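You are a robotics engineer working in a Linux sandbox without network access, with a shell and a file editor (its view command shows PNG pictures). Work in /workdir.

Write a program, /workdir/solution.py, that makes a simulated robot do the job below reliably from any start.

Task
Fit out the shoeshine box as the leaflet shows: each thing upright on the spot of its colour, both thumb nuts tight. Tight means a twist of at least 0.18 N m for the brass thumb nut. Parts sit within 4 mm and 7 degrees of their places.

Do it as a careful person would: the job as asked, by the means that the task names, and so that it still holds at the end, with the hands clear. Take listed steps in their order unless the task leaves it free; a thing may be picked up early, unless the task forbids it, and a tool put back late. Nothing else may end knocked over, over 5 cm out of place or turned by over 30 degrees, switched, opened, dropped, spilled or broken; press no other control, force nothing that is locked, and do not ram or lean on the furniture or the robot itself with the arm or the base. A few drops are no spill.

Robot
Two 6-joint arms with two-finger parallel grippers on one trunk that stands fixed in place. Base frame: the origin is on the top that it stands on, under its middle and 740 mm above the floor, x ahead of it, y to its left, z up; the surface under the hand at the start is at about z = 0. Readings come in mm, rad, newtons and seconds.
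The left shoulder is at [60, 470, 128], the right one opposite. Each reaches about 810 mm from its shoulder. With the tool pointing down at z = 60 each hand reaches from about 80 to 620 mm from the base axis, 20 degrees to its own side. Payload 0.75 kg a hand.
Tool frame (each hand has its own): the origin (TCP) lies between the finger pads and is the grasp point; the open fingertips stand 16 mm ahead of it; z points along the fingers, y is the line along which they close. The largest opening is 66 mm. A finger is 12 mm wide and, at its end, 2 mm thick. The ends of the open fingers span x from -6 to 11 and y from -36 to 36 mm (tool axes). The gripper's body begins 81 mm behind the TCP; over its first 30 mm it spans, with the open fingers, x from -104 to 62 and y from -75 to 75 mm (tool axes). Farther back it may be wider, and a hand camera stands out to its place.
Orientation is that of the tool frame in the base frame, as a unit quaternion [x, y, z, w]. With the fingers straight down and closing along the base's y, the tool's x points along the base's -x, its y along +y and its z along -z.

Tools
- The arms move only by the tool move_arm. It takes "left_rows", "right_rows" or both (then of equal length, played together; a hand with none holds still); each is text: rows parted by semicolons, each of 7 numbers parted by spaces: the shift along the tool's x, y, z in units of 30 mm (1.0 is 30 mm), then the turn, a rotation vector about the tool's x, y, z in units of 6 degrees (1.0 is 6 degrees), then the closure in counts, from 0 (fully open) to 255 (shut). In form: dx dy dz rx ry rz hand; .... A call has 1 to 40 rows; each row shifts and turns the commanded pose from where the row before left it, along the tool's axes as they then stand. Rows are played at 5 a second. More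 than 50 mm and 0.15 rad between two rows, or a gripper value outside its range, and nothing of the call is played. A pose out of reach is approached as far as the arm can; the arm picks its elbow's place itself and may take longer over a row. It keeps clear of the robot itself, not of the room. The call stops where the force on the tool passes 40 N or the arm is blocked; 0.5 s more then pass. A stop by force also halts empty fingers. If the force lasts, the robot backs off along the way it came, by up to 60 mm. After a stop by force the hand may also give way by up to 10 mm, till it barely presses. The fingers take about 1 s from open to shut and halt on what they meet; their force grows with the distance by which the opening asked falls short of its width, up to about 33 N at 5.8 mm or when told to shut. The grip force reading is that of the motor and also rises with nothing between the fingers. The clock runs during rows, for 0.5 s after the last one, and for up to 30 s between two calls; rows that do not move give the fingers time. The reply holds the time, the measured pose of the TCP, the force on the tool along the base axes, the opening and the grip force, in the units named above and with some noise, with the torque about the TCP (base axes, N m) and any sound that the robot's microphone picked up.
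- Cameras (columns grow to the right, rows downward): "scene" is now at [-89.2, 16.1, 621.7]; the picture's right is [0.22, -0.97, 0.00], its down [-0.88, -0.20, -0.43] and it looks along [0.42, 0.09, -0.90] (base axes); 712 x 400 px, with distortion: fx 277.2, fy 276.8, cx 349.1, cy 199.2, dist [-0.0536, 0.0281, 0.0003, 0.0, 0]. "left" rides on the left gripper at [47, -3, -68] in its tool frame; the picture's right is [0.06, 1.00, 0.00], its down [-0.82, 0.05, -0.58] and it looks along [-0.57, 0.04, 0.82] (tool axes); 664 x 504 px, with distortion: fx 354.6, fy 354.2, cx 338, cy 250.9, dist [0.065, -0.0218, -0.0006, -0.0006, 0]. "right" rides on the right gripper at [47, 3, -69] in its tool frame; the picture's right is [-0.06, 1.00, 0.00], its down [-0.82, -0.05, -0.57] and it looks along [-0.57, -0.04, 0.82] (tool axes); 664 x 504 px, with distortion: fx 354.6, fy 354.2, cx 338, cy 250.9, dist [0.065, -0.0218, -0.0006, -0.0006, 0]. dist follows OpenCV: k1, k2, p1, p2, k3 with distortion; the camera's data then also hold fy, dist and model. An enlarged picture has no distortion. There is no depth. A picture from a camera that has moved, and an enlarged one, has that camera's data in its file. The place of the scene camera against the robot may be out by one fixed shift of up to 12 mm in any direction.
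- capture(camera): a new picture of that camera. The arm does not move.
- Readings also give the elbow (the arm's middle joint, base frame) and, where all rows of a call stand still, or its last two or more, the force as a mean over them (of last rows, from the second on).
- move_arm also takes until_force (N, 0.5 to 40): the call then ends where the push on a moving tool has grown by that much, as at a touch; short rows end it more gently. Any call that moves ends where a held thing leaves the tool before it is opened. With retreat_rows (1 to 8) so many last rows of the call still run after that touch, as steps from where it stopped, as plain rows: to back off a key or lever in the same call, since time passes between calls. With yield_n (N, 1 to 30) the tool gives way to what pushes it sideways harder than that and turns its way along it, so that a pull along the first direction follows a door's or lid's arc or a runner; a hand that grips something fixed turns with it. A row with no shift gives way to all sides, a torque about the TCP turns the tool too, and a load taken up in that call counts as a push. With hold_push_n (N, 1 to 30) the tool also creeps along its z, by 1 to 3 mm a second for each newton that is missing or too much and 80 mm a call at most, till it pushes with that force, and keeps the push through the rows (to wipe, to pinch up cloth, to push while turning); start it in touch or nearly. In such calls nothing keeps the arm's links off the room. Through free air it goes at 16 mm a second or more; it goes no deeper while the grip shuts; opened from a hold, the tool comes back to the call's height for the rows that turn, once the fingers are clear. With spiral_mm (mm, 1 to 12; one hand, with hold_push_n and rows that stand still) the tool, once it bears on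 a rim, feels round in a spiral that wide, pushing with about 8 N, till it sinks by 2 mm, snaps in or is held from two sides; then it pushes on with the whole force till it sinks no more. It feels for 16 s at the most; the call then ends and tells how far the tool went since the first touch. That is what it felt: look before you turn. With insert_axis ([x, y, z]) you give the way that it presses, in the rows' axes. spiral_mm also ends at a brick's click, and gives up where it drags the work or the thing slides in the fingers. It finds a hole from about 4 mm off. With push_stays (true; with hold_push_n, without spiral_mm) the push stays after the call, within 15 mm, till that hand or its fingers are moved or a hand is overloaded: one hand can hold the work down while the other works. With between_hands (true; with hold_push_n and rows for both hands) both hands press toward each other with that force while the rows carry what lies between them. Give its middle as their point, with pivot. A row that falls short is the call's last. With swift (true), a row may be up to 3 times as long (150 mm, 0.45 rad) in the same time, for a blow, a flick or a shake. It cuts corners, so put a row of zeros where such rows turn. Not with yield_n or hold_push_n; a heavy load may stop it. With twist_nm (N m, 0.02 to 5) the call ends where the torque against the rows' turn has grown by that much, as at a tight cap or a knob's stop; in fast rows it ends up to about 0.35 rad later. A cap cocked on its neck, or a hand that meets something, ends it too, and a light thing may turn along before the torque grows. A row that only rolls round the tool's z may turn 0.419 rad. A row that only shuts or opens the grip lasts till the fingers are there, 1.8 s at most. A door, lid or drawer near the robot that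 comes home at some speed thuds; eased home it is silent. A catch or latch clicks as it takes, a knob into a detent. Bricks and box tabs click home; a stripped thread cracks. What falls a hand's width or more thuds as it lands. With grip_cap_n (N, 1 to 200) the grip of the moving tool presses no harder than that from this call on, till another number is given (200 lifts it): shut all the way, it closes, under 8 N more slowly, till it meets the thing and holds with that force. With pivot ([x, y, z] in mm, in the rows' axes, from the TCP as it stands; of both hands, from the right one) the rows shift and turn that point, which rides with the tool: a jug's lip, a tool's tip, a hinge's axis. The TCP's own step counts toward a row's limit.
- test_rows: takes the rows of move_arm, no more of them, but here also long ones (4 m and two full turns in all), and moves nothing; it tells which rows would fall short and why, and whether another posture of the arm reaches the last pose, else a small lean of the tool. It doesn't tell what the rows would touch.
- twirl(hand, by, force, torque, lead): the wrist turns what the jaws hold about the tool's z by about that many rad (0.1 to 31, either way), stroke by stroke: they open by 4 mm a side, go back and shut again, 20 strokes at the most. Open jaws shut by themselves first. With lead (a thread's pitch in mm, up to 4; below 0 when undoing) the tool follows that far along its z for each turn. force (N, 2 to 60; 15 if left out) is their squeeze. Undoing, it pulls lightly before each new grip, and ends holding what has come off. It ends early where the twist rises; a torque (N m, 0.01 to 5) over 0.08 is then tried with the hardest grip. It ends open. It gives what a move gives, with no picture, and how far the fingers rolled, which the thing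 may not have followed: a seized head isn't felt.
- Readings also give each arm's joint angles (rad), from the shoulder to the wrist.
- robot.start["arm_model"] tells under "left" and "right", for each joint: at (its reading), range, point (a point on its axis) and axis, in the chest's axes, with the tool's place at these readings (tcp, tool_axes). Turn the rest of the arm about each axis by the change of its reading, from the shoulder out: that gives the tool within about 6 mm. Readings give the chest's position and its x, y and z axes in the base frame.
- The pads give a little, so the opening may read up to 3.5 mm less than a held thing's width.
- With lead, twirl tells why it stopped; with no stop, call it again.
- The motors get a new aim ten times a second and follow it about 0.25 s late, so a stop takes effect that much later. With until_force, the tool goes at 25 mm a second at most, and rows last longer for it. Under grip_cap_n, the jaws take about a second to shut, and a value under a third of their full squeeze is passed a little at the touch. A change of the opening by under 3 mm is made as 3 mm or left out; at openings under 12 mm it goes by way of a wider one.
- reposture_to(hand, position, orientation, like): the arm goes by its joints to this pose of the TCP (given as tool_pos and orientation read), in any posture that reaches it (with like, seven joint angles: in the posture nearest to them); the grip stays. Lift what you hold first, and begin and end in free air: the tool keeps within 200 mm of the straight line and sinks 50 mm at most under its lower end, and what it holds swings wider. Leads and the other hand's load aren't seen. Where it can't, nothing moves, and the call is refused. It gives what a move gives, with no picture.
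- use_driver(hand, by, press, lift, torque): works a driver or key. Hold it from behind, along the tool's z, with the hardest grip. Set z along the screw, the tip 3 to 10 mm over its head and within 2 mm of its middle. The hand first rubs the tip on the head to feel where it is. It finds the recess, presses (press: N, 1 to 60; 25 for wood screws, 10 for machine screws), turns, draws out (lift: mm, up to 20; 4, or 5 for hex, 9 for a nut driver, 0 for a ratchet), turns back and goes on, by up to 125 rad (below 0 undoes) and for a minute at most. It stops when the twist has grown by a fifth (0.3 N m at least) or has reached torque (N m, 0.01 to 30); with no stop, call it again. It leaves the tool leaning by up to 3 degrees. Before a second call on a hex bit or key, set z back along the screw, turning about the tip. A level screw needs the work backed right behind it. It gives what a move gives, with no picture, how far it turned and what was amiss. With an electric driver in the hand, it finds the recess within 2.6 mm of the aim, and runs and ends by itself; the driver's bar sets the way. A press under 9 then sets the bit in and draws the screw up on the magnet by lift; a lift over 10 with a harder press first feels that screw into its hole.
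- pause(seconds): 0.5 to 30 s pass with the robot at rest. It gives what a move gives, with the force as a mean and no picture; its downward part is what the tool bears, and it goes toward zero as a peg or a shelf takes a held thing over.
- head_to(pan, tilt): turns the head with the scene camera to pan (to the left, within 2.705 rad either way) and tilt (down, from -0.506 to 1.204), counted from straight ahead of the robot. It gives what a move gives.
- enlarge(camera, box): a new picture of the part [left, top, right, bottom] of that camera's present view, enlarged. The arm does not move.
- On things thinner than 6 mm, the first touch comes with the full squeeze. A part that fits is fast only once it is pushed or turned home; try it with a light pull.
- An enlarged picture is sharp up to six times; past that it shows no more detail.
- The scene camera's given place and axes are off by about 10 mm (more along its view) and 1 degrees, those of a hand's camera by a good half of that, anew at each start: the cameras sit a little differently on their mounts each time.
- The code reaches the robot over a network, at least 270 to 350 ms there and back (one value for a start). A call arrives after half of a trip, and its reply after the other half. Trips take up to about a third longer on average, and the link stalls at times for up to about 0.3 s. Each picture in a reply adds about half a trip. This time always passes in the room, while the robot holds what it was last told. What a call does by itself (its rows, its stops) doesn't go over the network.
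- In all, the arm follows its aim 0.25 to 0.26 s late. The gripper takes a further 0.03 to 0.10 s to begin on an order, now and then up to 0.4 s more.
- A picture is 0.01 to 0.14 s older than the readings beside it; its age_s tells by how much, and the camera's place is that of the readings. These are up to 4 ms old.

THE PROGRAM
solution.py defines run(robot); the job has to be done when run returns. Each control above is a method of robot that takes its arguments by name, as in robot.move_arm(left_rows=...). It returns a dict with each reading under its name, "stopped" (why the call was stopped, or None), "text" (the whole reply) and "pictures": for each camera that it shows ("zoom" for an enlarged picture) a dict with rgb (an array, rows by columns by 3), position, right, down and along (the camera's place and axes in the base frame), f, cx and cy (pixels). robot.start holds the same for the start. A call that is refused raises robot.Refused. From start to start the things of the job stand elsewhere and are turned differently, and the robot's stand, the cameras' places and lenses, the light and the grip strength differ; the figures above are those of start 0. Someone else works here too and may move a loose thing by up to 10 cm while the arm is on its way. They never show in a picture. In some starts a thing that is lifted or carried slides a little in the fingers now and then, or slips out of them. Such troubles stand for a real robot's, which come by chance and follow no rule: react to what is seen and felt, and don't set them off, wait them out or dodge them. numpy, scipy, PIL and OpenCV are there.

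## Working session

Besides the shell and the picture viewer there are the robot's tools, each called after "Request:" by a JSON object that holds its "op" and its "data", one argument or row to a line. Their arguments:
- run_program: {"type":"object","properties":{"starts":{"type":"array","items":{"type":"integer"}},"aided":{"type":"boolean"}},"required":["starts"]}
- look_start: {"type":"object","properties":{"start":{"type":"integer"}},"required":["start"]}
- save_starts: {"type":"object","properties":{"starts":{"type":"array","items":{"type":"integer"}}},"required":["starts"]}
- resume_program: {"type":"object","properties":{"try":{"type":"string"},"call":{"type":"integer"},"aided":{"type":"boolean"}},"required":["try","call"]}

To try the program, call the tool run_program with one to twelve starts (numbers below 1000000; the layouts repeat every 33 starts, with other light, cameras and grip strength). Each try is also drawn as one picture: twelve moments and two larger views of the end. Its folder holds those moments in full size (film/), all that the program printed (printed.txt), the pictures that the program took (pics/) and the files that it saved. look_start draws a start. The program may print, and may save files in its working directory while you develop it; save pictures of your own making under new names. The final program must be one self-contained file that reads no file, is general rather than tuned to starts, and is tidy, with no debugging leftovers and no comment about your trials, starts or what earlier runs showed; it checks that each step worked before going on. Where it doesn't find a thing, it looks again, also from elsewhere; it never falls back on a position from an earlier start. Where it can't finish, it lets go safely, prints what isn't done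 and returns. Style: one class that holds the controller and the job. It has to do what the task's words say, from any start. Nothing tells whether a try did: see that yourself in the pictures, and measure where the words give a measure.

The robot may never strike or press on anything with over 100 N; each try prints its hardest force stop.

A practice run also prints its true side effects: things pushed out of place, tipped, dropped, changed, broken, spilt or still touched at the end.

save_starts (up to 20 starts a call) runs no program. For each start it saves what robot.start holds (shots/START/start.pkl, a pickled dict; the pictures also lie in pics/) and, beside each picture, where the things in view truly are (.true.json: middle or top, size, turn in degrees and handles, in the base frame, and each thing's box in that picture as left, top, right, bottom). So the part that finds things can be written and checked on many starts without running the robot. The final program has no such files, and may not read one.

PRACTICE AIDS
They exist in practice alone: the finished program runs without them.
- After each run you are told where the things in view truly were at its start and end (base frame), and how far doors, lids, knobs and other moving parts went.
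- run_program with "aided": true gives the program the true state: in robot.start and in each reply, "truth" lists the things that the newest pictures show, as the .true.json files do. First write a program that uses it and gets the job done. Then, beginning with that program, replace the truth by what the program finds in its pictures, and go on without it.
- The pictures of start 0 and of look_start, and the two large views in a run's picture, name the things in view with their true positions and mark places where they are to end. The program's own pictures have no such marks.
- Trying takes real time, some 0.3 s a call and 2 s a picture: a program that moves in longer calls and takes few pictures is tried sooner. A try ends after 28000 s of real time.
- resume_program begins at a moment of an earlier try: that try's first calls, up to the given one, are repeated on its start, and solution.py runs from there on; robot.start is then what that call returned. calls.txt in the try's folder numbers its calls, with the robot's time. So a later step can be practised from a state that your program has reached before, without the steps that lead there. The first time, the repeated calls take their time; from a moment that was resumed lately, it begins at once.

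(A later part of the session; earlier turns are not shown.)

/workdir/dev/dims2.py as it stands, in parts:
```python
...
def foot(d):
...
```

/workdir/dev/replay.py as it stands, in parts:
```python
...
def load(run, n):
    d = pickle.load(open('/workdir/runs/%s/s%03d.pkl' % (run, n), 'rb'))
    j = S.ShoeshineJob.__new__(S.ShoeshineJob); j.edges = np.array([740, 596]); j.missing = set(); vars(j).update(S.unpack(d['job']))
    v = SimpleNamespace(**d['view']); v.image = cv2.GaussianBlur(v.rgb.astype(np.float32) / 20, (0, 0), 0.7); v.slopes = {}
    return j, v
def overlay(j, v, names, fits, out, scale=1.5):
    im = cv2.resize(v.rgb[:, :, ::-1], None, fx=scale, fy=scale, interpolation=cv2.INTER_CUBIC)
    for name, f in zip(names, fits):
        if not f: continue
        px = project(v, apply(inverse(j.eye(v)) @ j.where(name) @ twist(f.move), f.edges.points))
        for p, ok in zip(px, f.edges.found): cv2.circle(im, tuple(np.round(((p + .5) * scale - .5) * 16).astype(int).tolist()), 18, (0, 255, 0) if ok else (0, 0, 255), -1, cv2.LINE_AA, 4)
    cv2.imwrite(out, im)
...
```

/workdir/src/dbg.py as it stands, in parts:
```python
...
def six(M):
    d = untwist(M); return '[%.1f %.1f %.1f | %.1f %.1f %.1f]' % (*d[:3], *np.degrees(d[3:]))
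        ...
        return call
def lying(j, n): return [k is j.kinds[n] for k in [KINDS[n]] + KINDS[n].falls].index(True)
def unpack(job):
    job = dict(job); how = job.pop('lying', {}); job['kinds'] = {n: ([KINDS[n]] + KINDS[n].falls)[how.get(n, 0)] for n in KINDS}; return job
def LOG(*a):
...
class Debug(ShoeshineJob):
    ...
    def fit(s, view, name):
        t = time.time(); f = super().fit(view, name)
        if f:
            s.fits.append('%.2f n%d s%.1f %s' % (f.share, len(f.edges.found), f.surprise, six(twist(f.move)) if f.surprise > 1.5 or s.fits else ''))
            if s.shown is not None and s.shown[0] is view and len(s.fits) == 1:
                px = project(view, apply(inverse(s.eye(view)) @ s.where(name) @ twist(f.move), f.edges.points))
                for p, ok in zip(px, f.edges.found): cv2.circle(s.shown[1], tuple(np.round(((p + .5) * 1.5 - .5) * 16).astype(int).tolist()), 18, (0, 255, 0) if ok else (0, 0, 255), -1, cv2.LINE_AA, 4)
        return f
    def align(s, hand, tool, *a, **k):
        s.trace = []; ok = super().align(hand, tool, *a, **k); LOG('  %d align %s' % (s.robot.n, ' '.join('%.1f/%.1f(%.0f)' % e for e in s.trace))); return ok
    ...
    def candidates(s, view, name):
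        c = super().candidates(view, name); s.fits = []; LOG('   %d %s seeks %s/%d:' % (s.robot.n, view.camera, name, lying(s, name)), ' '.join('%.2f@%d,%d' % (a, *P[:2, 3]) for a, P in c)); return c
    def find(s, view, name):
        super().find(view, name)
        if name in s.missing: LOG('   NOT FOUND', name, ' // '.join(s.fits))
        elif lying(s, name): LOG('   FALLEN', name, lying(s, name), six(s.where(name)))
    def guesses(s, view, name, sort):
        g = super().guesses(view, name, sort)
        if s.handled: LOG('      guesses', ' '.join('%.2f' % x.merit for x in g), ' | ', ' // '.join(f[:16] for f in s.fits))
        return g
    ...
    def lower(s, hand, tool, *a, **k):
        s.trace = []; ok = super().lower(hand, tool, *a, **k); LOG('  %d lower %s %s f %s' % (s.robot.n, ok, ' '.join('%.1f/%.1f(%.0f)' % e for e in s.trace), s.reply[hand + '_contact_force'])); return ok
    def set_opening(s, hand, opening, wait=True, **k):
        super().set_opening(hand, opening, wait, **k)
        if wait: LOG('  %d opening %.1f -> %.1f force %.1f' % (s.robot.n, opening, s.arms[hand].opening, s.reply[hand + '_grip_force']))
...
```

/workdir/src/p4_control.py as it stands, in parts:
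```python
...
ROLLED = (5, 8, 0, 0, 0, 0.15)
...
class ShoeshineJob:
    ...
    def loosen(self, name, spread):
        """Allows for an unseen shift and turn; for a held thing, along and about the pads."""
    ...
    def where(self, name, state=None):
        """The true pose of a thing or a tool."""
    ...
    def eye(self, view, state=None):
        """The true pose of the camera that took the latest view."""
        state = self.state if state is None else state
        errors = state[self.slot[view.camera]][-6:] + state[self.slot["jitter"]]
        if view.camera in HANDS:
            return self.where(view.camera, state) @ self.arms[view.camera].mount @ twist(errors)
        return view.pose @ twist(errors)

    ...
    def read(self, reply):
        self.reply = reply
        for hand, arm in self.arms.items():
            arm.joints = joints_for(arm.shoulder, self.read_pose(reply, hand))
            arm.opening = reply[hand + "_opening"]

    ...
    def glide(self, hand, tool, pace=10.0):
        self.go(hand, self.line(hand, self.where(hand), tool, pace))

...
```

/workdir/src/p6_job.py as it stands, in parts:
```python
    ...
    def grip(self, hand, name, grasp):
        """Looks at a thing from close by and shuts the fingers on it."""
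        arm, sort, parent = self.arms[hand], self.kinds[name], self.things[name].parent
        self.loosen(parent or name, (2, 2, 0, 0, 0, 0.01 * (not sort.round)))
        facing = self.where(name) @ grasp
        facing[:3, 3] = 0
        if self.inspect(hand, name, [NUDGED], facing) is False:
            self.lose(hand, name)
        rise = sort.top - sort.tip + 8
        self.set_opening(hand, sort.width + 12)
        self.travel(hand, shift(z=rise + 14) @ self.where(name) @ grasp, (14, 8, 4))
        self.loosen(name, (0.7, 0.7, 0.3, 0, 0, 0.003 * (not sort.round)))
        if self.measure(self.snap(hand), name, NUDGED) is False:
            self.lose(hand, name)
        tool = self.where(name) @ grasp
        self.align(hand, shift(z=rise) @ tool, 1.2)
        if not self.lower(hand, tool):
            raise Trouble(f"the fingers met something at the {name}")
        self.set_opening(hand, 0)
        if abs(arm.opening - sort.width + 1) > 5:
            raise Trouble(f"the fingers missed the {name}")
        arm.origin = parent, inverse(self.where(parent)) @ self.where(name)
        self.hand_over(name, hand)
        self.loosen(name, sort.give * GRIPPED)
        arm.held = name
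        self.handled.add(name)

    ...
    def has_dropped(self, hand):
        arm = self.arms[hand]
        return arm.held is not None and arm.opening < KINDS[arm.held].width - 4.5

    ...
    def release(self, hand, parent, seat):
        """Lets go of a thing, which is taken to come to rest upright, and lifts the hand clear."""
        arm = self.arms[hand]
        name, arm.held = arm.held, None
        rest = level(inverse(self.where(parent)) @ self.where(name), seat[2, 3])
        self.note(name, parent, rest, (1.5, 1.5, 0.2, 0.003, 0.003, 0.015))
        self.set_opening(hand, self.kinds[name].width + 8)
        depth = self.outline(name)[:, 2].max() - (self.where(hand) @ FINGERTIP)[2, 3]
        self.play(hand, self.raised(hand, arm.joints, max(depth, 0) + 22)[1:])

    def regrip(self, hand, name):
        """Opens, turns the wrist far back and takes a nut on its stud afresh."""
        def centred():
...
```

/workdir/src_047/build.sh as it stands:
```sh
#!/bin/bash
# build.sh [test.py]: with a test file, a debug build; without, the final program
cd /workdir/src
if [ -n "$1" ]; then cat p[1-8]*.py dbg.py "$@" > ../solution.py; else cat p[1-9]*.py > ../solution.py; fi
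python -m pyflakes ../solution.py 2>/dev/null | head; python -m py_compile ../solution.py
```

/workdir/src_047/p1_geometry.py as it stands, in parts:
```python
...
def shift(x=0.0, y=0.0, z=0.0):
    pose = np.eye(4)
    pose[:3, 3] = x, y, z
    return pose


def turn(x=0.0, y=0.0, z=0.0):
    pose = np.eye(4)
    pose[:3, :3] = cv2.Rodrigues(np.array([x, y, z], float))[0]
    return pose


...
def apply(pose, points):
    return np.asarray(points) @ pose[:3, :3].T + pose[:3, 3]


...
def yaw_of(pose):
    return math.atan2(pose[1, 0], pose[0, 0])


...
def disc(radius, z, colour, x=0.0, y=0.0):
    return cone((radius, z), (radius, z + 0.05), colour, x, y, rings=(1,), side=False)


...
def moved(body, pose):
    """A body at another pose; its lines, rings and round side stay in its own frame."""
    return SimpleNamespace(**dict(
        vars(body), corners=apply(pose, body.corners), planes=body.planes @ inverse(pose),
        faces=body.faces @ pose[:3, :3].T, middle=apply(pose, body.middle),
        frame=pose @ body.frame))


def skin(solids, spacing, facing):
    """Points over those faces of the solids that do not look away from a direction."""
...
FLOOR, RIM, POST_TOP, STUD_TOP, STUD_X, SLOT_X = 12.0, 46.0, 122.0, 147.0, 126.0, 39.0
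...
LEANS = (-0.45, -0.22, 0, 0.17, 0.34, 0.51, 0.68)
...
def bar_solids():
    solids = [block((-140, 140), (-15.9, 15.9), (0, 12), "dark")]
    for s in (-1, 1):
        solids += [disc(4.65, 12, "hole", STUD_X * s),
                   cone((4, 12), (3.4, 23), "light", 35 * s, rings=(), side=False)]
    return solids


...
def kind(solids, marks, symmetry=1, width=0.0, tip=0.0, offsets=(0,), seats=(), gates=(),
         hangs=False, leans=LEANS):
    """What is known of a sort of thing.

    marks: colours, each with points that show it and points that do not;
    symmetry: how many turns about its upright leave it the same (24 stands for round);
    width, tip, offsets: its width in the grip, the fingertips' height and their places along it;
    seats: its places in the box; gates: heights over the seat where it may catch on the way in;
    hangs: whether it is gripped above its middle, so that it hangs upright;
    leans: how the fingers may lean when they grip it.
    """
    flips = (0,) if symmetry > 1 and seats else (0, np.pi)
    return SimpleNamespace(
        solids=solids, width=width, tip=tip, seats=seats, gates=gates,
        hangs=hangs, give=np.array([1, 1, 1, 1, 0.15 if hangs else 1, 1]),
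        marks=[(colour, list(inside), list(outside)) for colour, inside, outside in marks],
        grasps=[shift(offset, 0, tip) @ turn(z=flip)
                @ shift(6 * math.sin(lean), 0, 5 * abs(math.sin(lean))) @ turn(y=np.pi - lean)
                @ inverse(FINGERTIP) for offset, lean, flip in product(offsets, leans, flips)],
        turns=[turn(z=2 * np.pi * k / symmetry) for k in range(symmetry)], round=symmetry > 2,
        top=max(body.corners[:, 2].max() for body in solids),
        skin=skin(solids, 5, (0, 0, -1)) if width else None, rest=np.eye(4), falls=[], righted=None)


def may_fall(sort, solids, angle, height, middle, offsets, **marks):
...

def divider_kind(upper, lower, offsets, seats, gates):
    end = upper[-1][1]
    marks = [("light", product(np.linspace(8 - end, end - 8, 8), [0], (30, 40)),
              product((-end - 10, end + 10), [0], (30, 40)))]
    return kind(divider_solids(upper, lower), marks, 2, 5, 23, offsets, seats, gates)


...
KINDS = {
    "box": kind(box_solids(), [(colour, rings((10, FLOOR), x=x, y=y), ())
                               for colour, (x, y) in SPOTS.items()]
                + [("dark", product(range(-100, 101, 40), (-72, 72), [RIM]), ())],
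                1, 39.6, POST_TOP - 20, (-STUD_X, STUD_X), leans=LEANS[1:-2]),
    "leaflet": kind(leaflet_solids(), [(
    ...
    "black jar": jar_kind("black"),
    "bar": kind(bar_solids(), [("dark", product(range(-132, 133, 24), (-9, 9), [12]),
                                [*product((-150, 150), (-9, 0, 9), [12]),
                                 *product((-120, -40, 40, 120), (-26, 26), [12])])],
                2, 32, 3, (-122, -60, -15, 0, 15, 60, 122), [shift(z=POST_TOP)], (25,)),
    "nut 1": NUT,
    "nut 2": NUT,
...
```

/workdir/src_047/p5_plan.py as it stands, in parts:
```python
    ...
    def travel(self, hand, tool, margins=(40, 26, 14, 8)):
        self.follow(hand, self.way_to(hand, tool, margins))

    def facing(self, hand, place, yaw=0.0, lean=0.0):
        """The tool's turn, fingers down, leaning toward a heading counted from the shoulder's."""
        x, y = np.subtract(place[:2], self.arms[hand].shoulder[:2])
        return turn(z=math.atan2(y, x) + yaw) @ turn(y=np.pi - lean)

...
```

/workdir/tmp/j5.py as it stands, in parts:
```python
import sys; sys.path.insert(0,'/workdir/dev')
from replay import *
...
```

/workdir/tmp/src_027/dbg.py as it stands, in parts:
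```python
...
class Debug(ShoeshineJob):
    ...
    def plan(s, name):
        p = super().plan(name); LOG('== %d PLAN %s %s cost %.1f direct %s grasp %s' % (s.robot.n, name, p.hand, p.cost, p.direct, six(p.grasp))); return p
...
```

View /workdir/tmp/g.png

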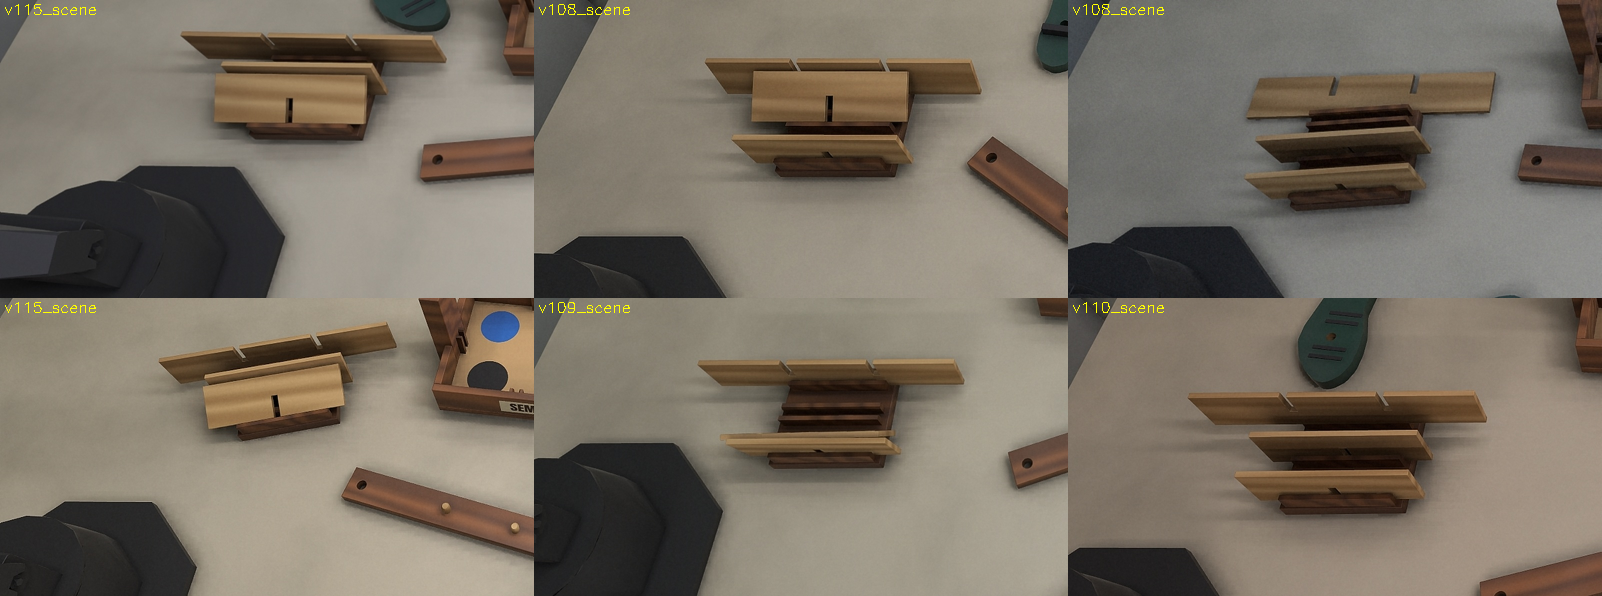

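```bash
cd /workdir; python - <<'E'
def sub(path, old, new):
    path='src/'+path
    s=open(path).read(); assert s.count(old)==1, (path, old, s.count(old)); open(path,'w').write(s.replace(old,new))
g='p1_geometry.py'
sub(g, """        skin=skin(solids, 5, (0, 0, -1)) if width else None, rest=np.eye(4), falls=[], righted=None)
""", """        skin=skin(solids, 5, (0, 0, -1)) if width else None,
        rest=np.eye(4), falls=[], righted=None, topples=False)
""")
sub(g, """def divider_kind(upper, lower, offsets, seats, gates):
""", """def rolled_bar(angle, height):
    \"\"\"The bar rolled about its length, so that it is gripped by its raised edge.\"\"\"
    rest = shift(z=height) @ turn(x=angle)
    solids = bar_solids() + [disc(4.65, -0.05, "hole", x) for x in (-STUD_X, STUD_X)]
    inside = apply(rest, list(product(range(-132, 133, 24), (-6, 10), [6])))
    outside = [*product((-152, 152), (-8, 0), [15]), *product((-100, 0, 100), (-38, 30), [15])]
    sort = kind([moved(body, rest) for body in solids], [("dark", inside, outside)],
                1, 12, 18, (-100, -62, 0, 62, 100), leans=LEANS[:-2])
    sort.grasps = [rest @ turn(x=-np.pi / 2) @ shift(0, -6, -15.9) @ grasp for grasp in sort.grasps]
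    sort.rest = rest
    return sort


def bar_kind():
    \"\"\"Fallen on its edge or on its pegs, the bar is rolled back till it topples onto its foot.\"\"\"
    outside = [*product((-150, 150), (-9, 0, 9), [12]),
               *product((-120, -40, 40, 120), (-26, 26), [12])]
    sort = kind(bar_solids(), [("dark", product(range(-132, 133, 24), (-9, 9), [12]), outside)],
                2, 32, 3, (-122, -60, -15, 0, 15, 60, 122), [shift(z=POST_TOP)], (25,))
    tipped, *sort.falls = rolled_bar(0.75, 10.8), rolled_bar(1.57, 15.9), rolled_bar(2.42, 19.5)
    tipped.topples = True
    for fall in sort.falls:
        fall.righted = tipped
    return sort


def divider_kind(upper, lower, offsets, seats, gates):
""")
sub(g, """    "bar": kind(bar_solids(), [("dark", product(range(-132, 133, 24), (-9, 9), [12]),
                                [*product((-150, 150), (-9, 0, 9), [12]),
                                 *product((-120, -40, 40, 120), (-26, 26), [12])])],
                2, 32, 3, (-122, -60, -15, 0, 15, 60, 122), [shift(z=POST_TOP)], (25,)),
""", """    "bar": bar_kind(),
""")
j='p6_job.py'
sub(j, """        rise = sort.top - sort.tip + 8
        self.set_opening(hand, sort.width + 12)
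        self.travel(hand, shift(z=rise + 14) @ self.where(name) @ grasp, (14, 8, 4))
""", """        rise, sideways = sort.top - sort.tip + 8, abs(facing[2, 1]) > 0.4
        up = -facing[:3, 2] if sideways else np.array([0, 0, 1])
        self.set_opening(hand, sort.width + 12)
        self.travel(hand, shift(*(rise + 14) * up) @ self.where(name) @ grasp, (14, 8, 4))
""")
sub(j, """        self.align(hand, shift(z=rise) @ tool, 1.2)
        if not self.lower(hand, tool):
""", """        self.align(hand, shift(*rise * up) @ tool, 1.2)
        if sideways:
            self.glide(hand, tool, 2)
        if not self.lower(hand, tool):
""")
sub(j, "arm.opening < KINDS[arm.held].width - 4.5", "arm.opening < self.kinds[arm.held].width - 4.5")
sub(j, """        self.set_opening(hand, self.kinds[name].width + 8)
        depth =""", """        self.set_opening(hand, self.kinds[name].width + 8)
        if self.kinds[name].topples:
            self.kinds[name] = KINDS[name]
            self.loosen(name, ROLLED)
            self.glide(hand, self.where(hand) @ shift(z=-30), 3)
        depth =""")
sub('dbg.py', "def lying(j, n): return [k is j.kinds[n] for k in [KINDS[n]] + KINDS[n].falls].index(True)",
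 "def lying(j, n): return ([k is j.kinds[n] for k in [KINDS[n]] + KINDS[n].falls] + [True]).index(True)")
sub('dbg.py', "job['kinds'] = {n: ([KINDS[n]] + KINDS[n].falls)[how.get(n, 0)] for n in KINDS}", "job.setdefault('parked', None); job['kinds'] = {n: ([KINDS[n]] + KINDS[n].falls + [f.righted for f in KINDS[n].falls])[how.get(n, 0)] for n in KINDS}")
E
src/build.sh t3.py
cat > tmp/barfall.py <<'E'
import sys; sys.path.insert(0,'/workdir/dev')
from replay import *
import time
run='047_start125'
for n in (423, 432, 438, 446):
    j,v = load(run,n)
    if v.camera=='scene':
        j.overview=v
        def zoom(*names, j=j):
            j2,v2=load(run,425); return v2
        j.zoom=zoom
    j.missing.add('bar')
    for i,sort in enumerate([KINDS['bar']]+KINDS['bar'].falls):
        j.kinds['bar']=sort
        c=j.candidates(v,'bar')
        g=j.guesses(v,'bar',sort)
        print(n,v.camera,i,' '.join('%.2f@%d,%d/%d'%(a,*P[:2,3],np.degrees(yaw_of(P))) for a,P in c),'|',' '.join('%.2f'%x.merit for x in g))
    j.find_in_seats=lambda *a: False
    j.find(v,'bar')
    if 'bar' not in j.missing:
        print(lying(j,'bar'), six(j.where('bar')))
        if n==423:
            vz=zoom(); overlay(j,vz,['bar'],[j.fit(vz,'bar')],'/workdir/tmp/o.png')
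            t=time.time(); p=j.plan('bar'); print(p.hand,p.cost,six(p.grasp),p.rights,len(p.places),time.time()-t)
E
python tmp/barfall.py
```

```text
423 scene 0  | 
423 scene 1  | 
423 scene 2  | 
432 right 0 0.37@128,-120/65 0.32@108,-168/65 | 
432 right 1 0.40@116,-144/-114 0.39@108,-132/65 0.36@96,-164/65 0.35@128,-112/-114 0.34@124,-96/65 | 
432 right 2 0.40@136,-116/-114 0.36@120,-108/65 0.33@104,-140/69 0.32@116,-160/-114 | 1.26
2 [137.1 -123.5 -0.0 | -0.1 -0.1 -113.1]
438 right 0 0.45@136,-104/65 0.38@124,-136/69 0.31@128,-72/65 0.31@108,-172/69 | 
438 right 1 0.67@120,-104/65 0.64@132,-108/-114 0.60@116,-144/-114 0.59@136,-68/65 0.57@148,-72/-114 | 
438 right 2 0.41@128,-128/-114 0.41@124,-104/65 0.33@112,-136/65 0.31@112,-164/-114 | 1.34
2 [137.6 -122.6 0.0 | 0.0 -0.0 -113.1]
446 left 0 0.72@132,-128/65 0.63@112,-176/65 0.58@144,-96/69 0.44@100,-212/69 0.35@76,-244/63 | 
446 left 1 0.87@120,-124/65 0.85@132,-128/-114 0.73@104,-160/69 0.72@136,-92/65 0.70@148,-92/-114 | 
446 left 2 0.89@132,-140/-114 0.74@112,-172/-110 0.73@148,-108/-110 0.65@156,-72/-108 0.62@96,-208/-110 | 
```

```bash
cd /workdir; ls; wc -l src/*.py; cat src/build.sh; awk 'length>100' src/p[1-9]*.py | head; df -h /workdir | tail -1; ls runs | tail -15
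```

```text
__pycache__
dev
pics
runs
shots
solution.py
src
src_037
src_038
src_044
src_045
src_047
src_047pre
start0
tmp
   140 src/dbg.py
   539 src/p1_geometry.py
   291 src/p2_vision.py
   542 src/p4_control.py
   238 src/p5_plan.py
   480 src/p6_job.py
     4 src/p9_run.py
    25 src/t1.py
    20 src/t10.py
    14 src/t11.py
    16 src/t12.py
     9 src/t13.py
    13 src/t14.py
    28 src/t2.py
     2 src/t3.py
    39 src/t4.py
    38 src/t5.py
    23 src/t6.py
     6 src/t7.py
     6 src/t8.py
    15 src/t9.py
  2488 total
#!/bin/bash
# build.sh [test.py]: with a test file, a debug build; without, the final program
cd /workdir/src
if [ -n "$1" ]; then cat p[1-8]*.py dbg.py "$@" > ../solution.py; else cat p[1-9]*.py > ../solution.py; fi
python -m pyflakes ../solution.py 2>/dev/null | head; python -m py_compile ../solution.py
/dev/vda        252G   28G   54G  34% /
047_start140
047_start142
047_start144
047_start146
047_start154
047_start155
048_start200
048_start201
048_start202
048_start203
048_start204
048_start205
048_start206
048_start207
048_start208
```

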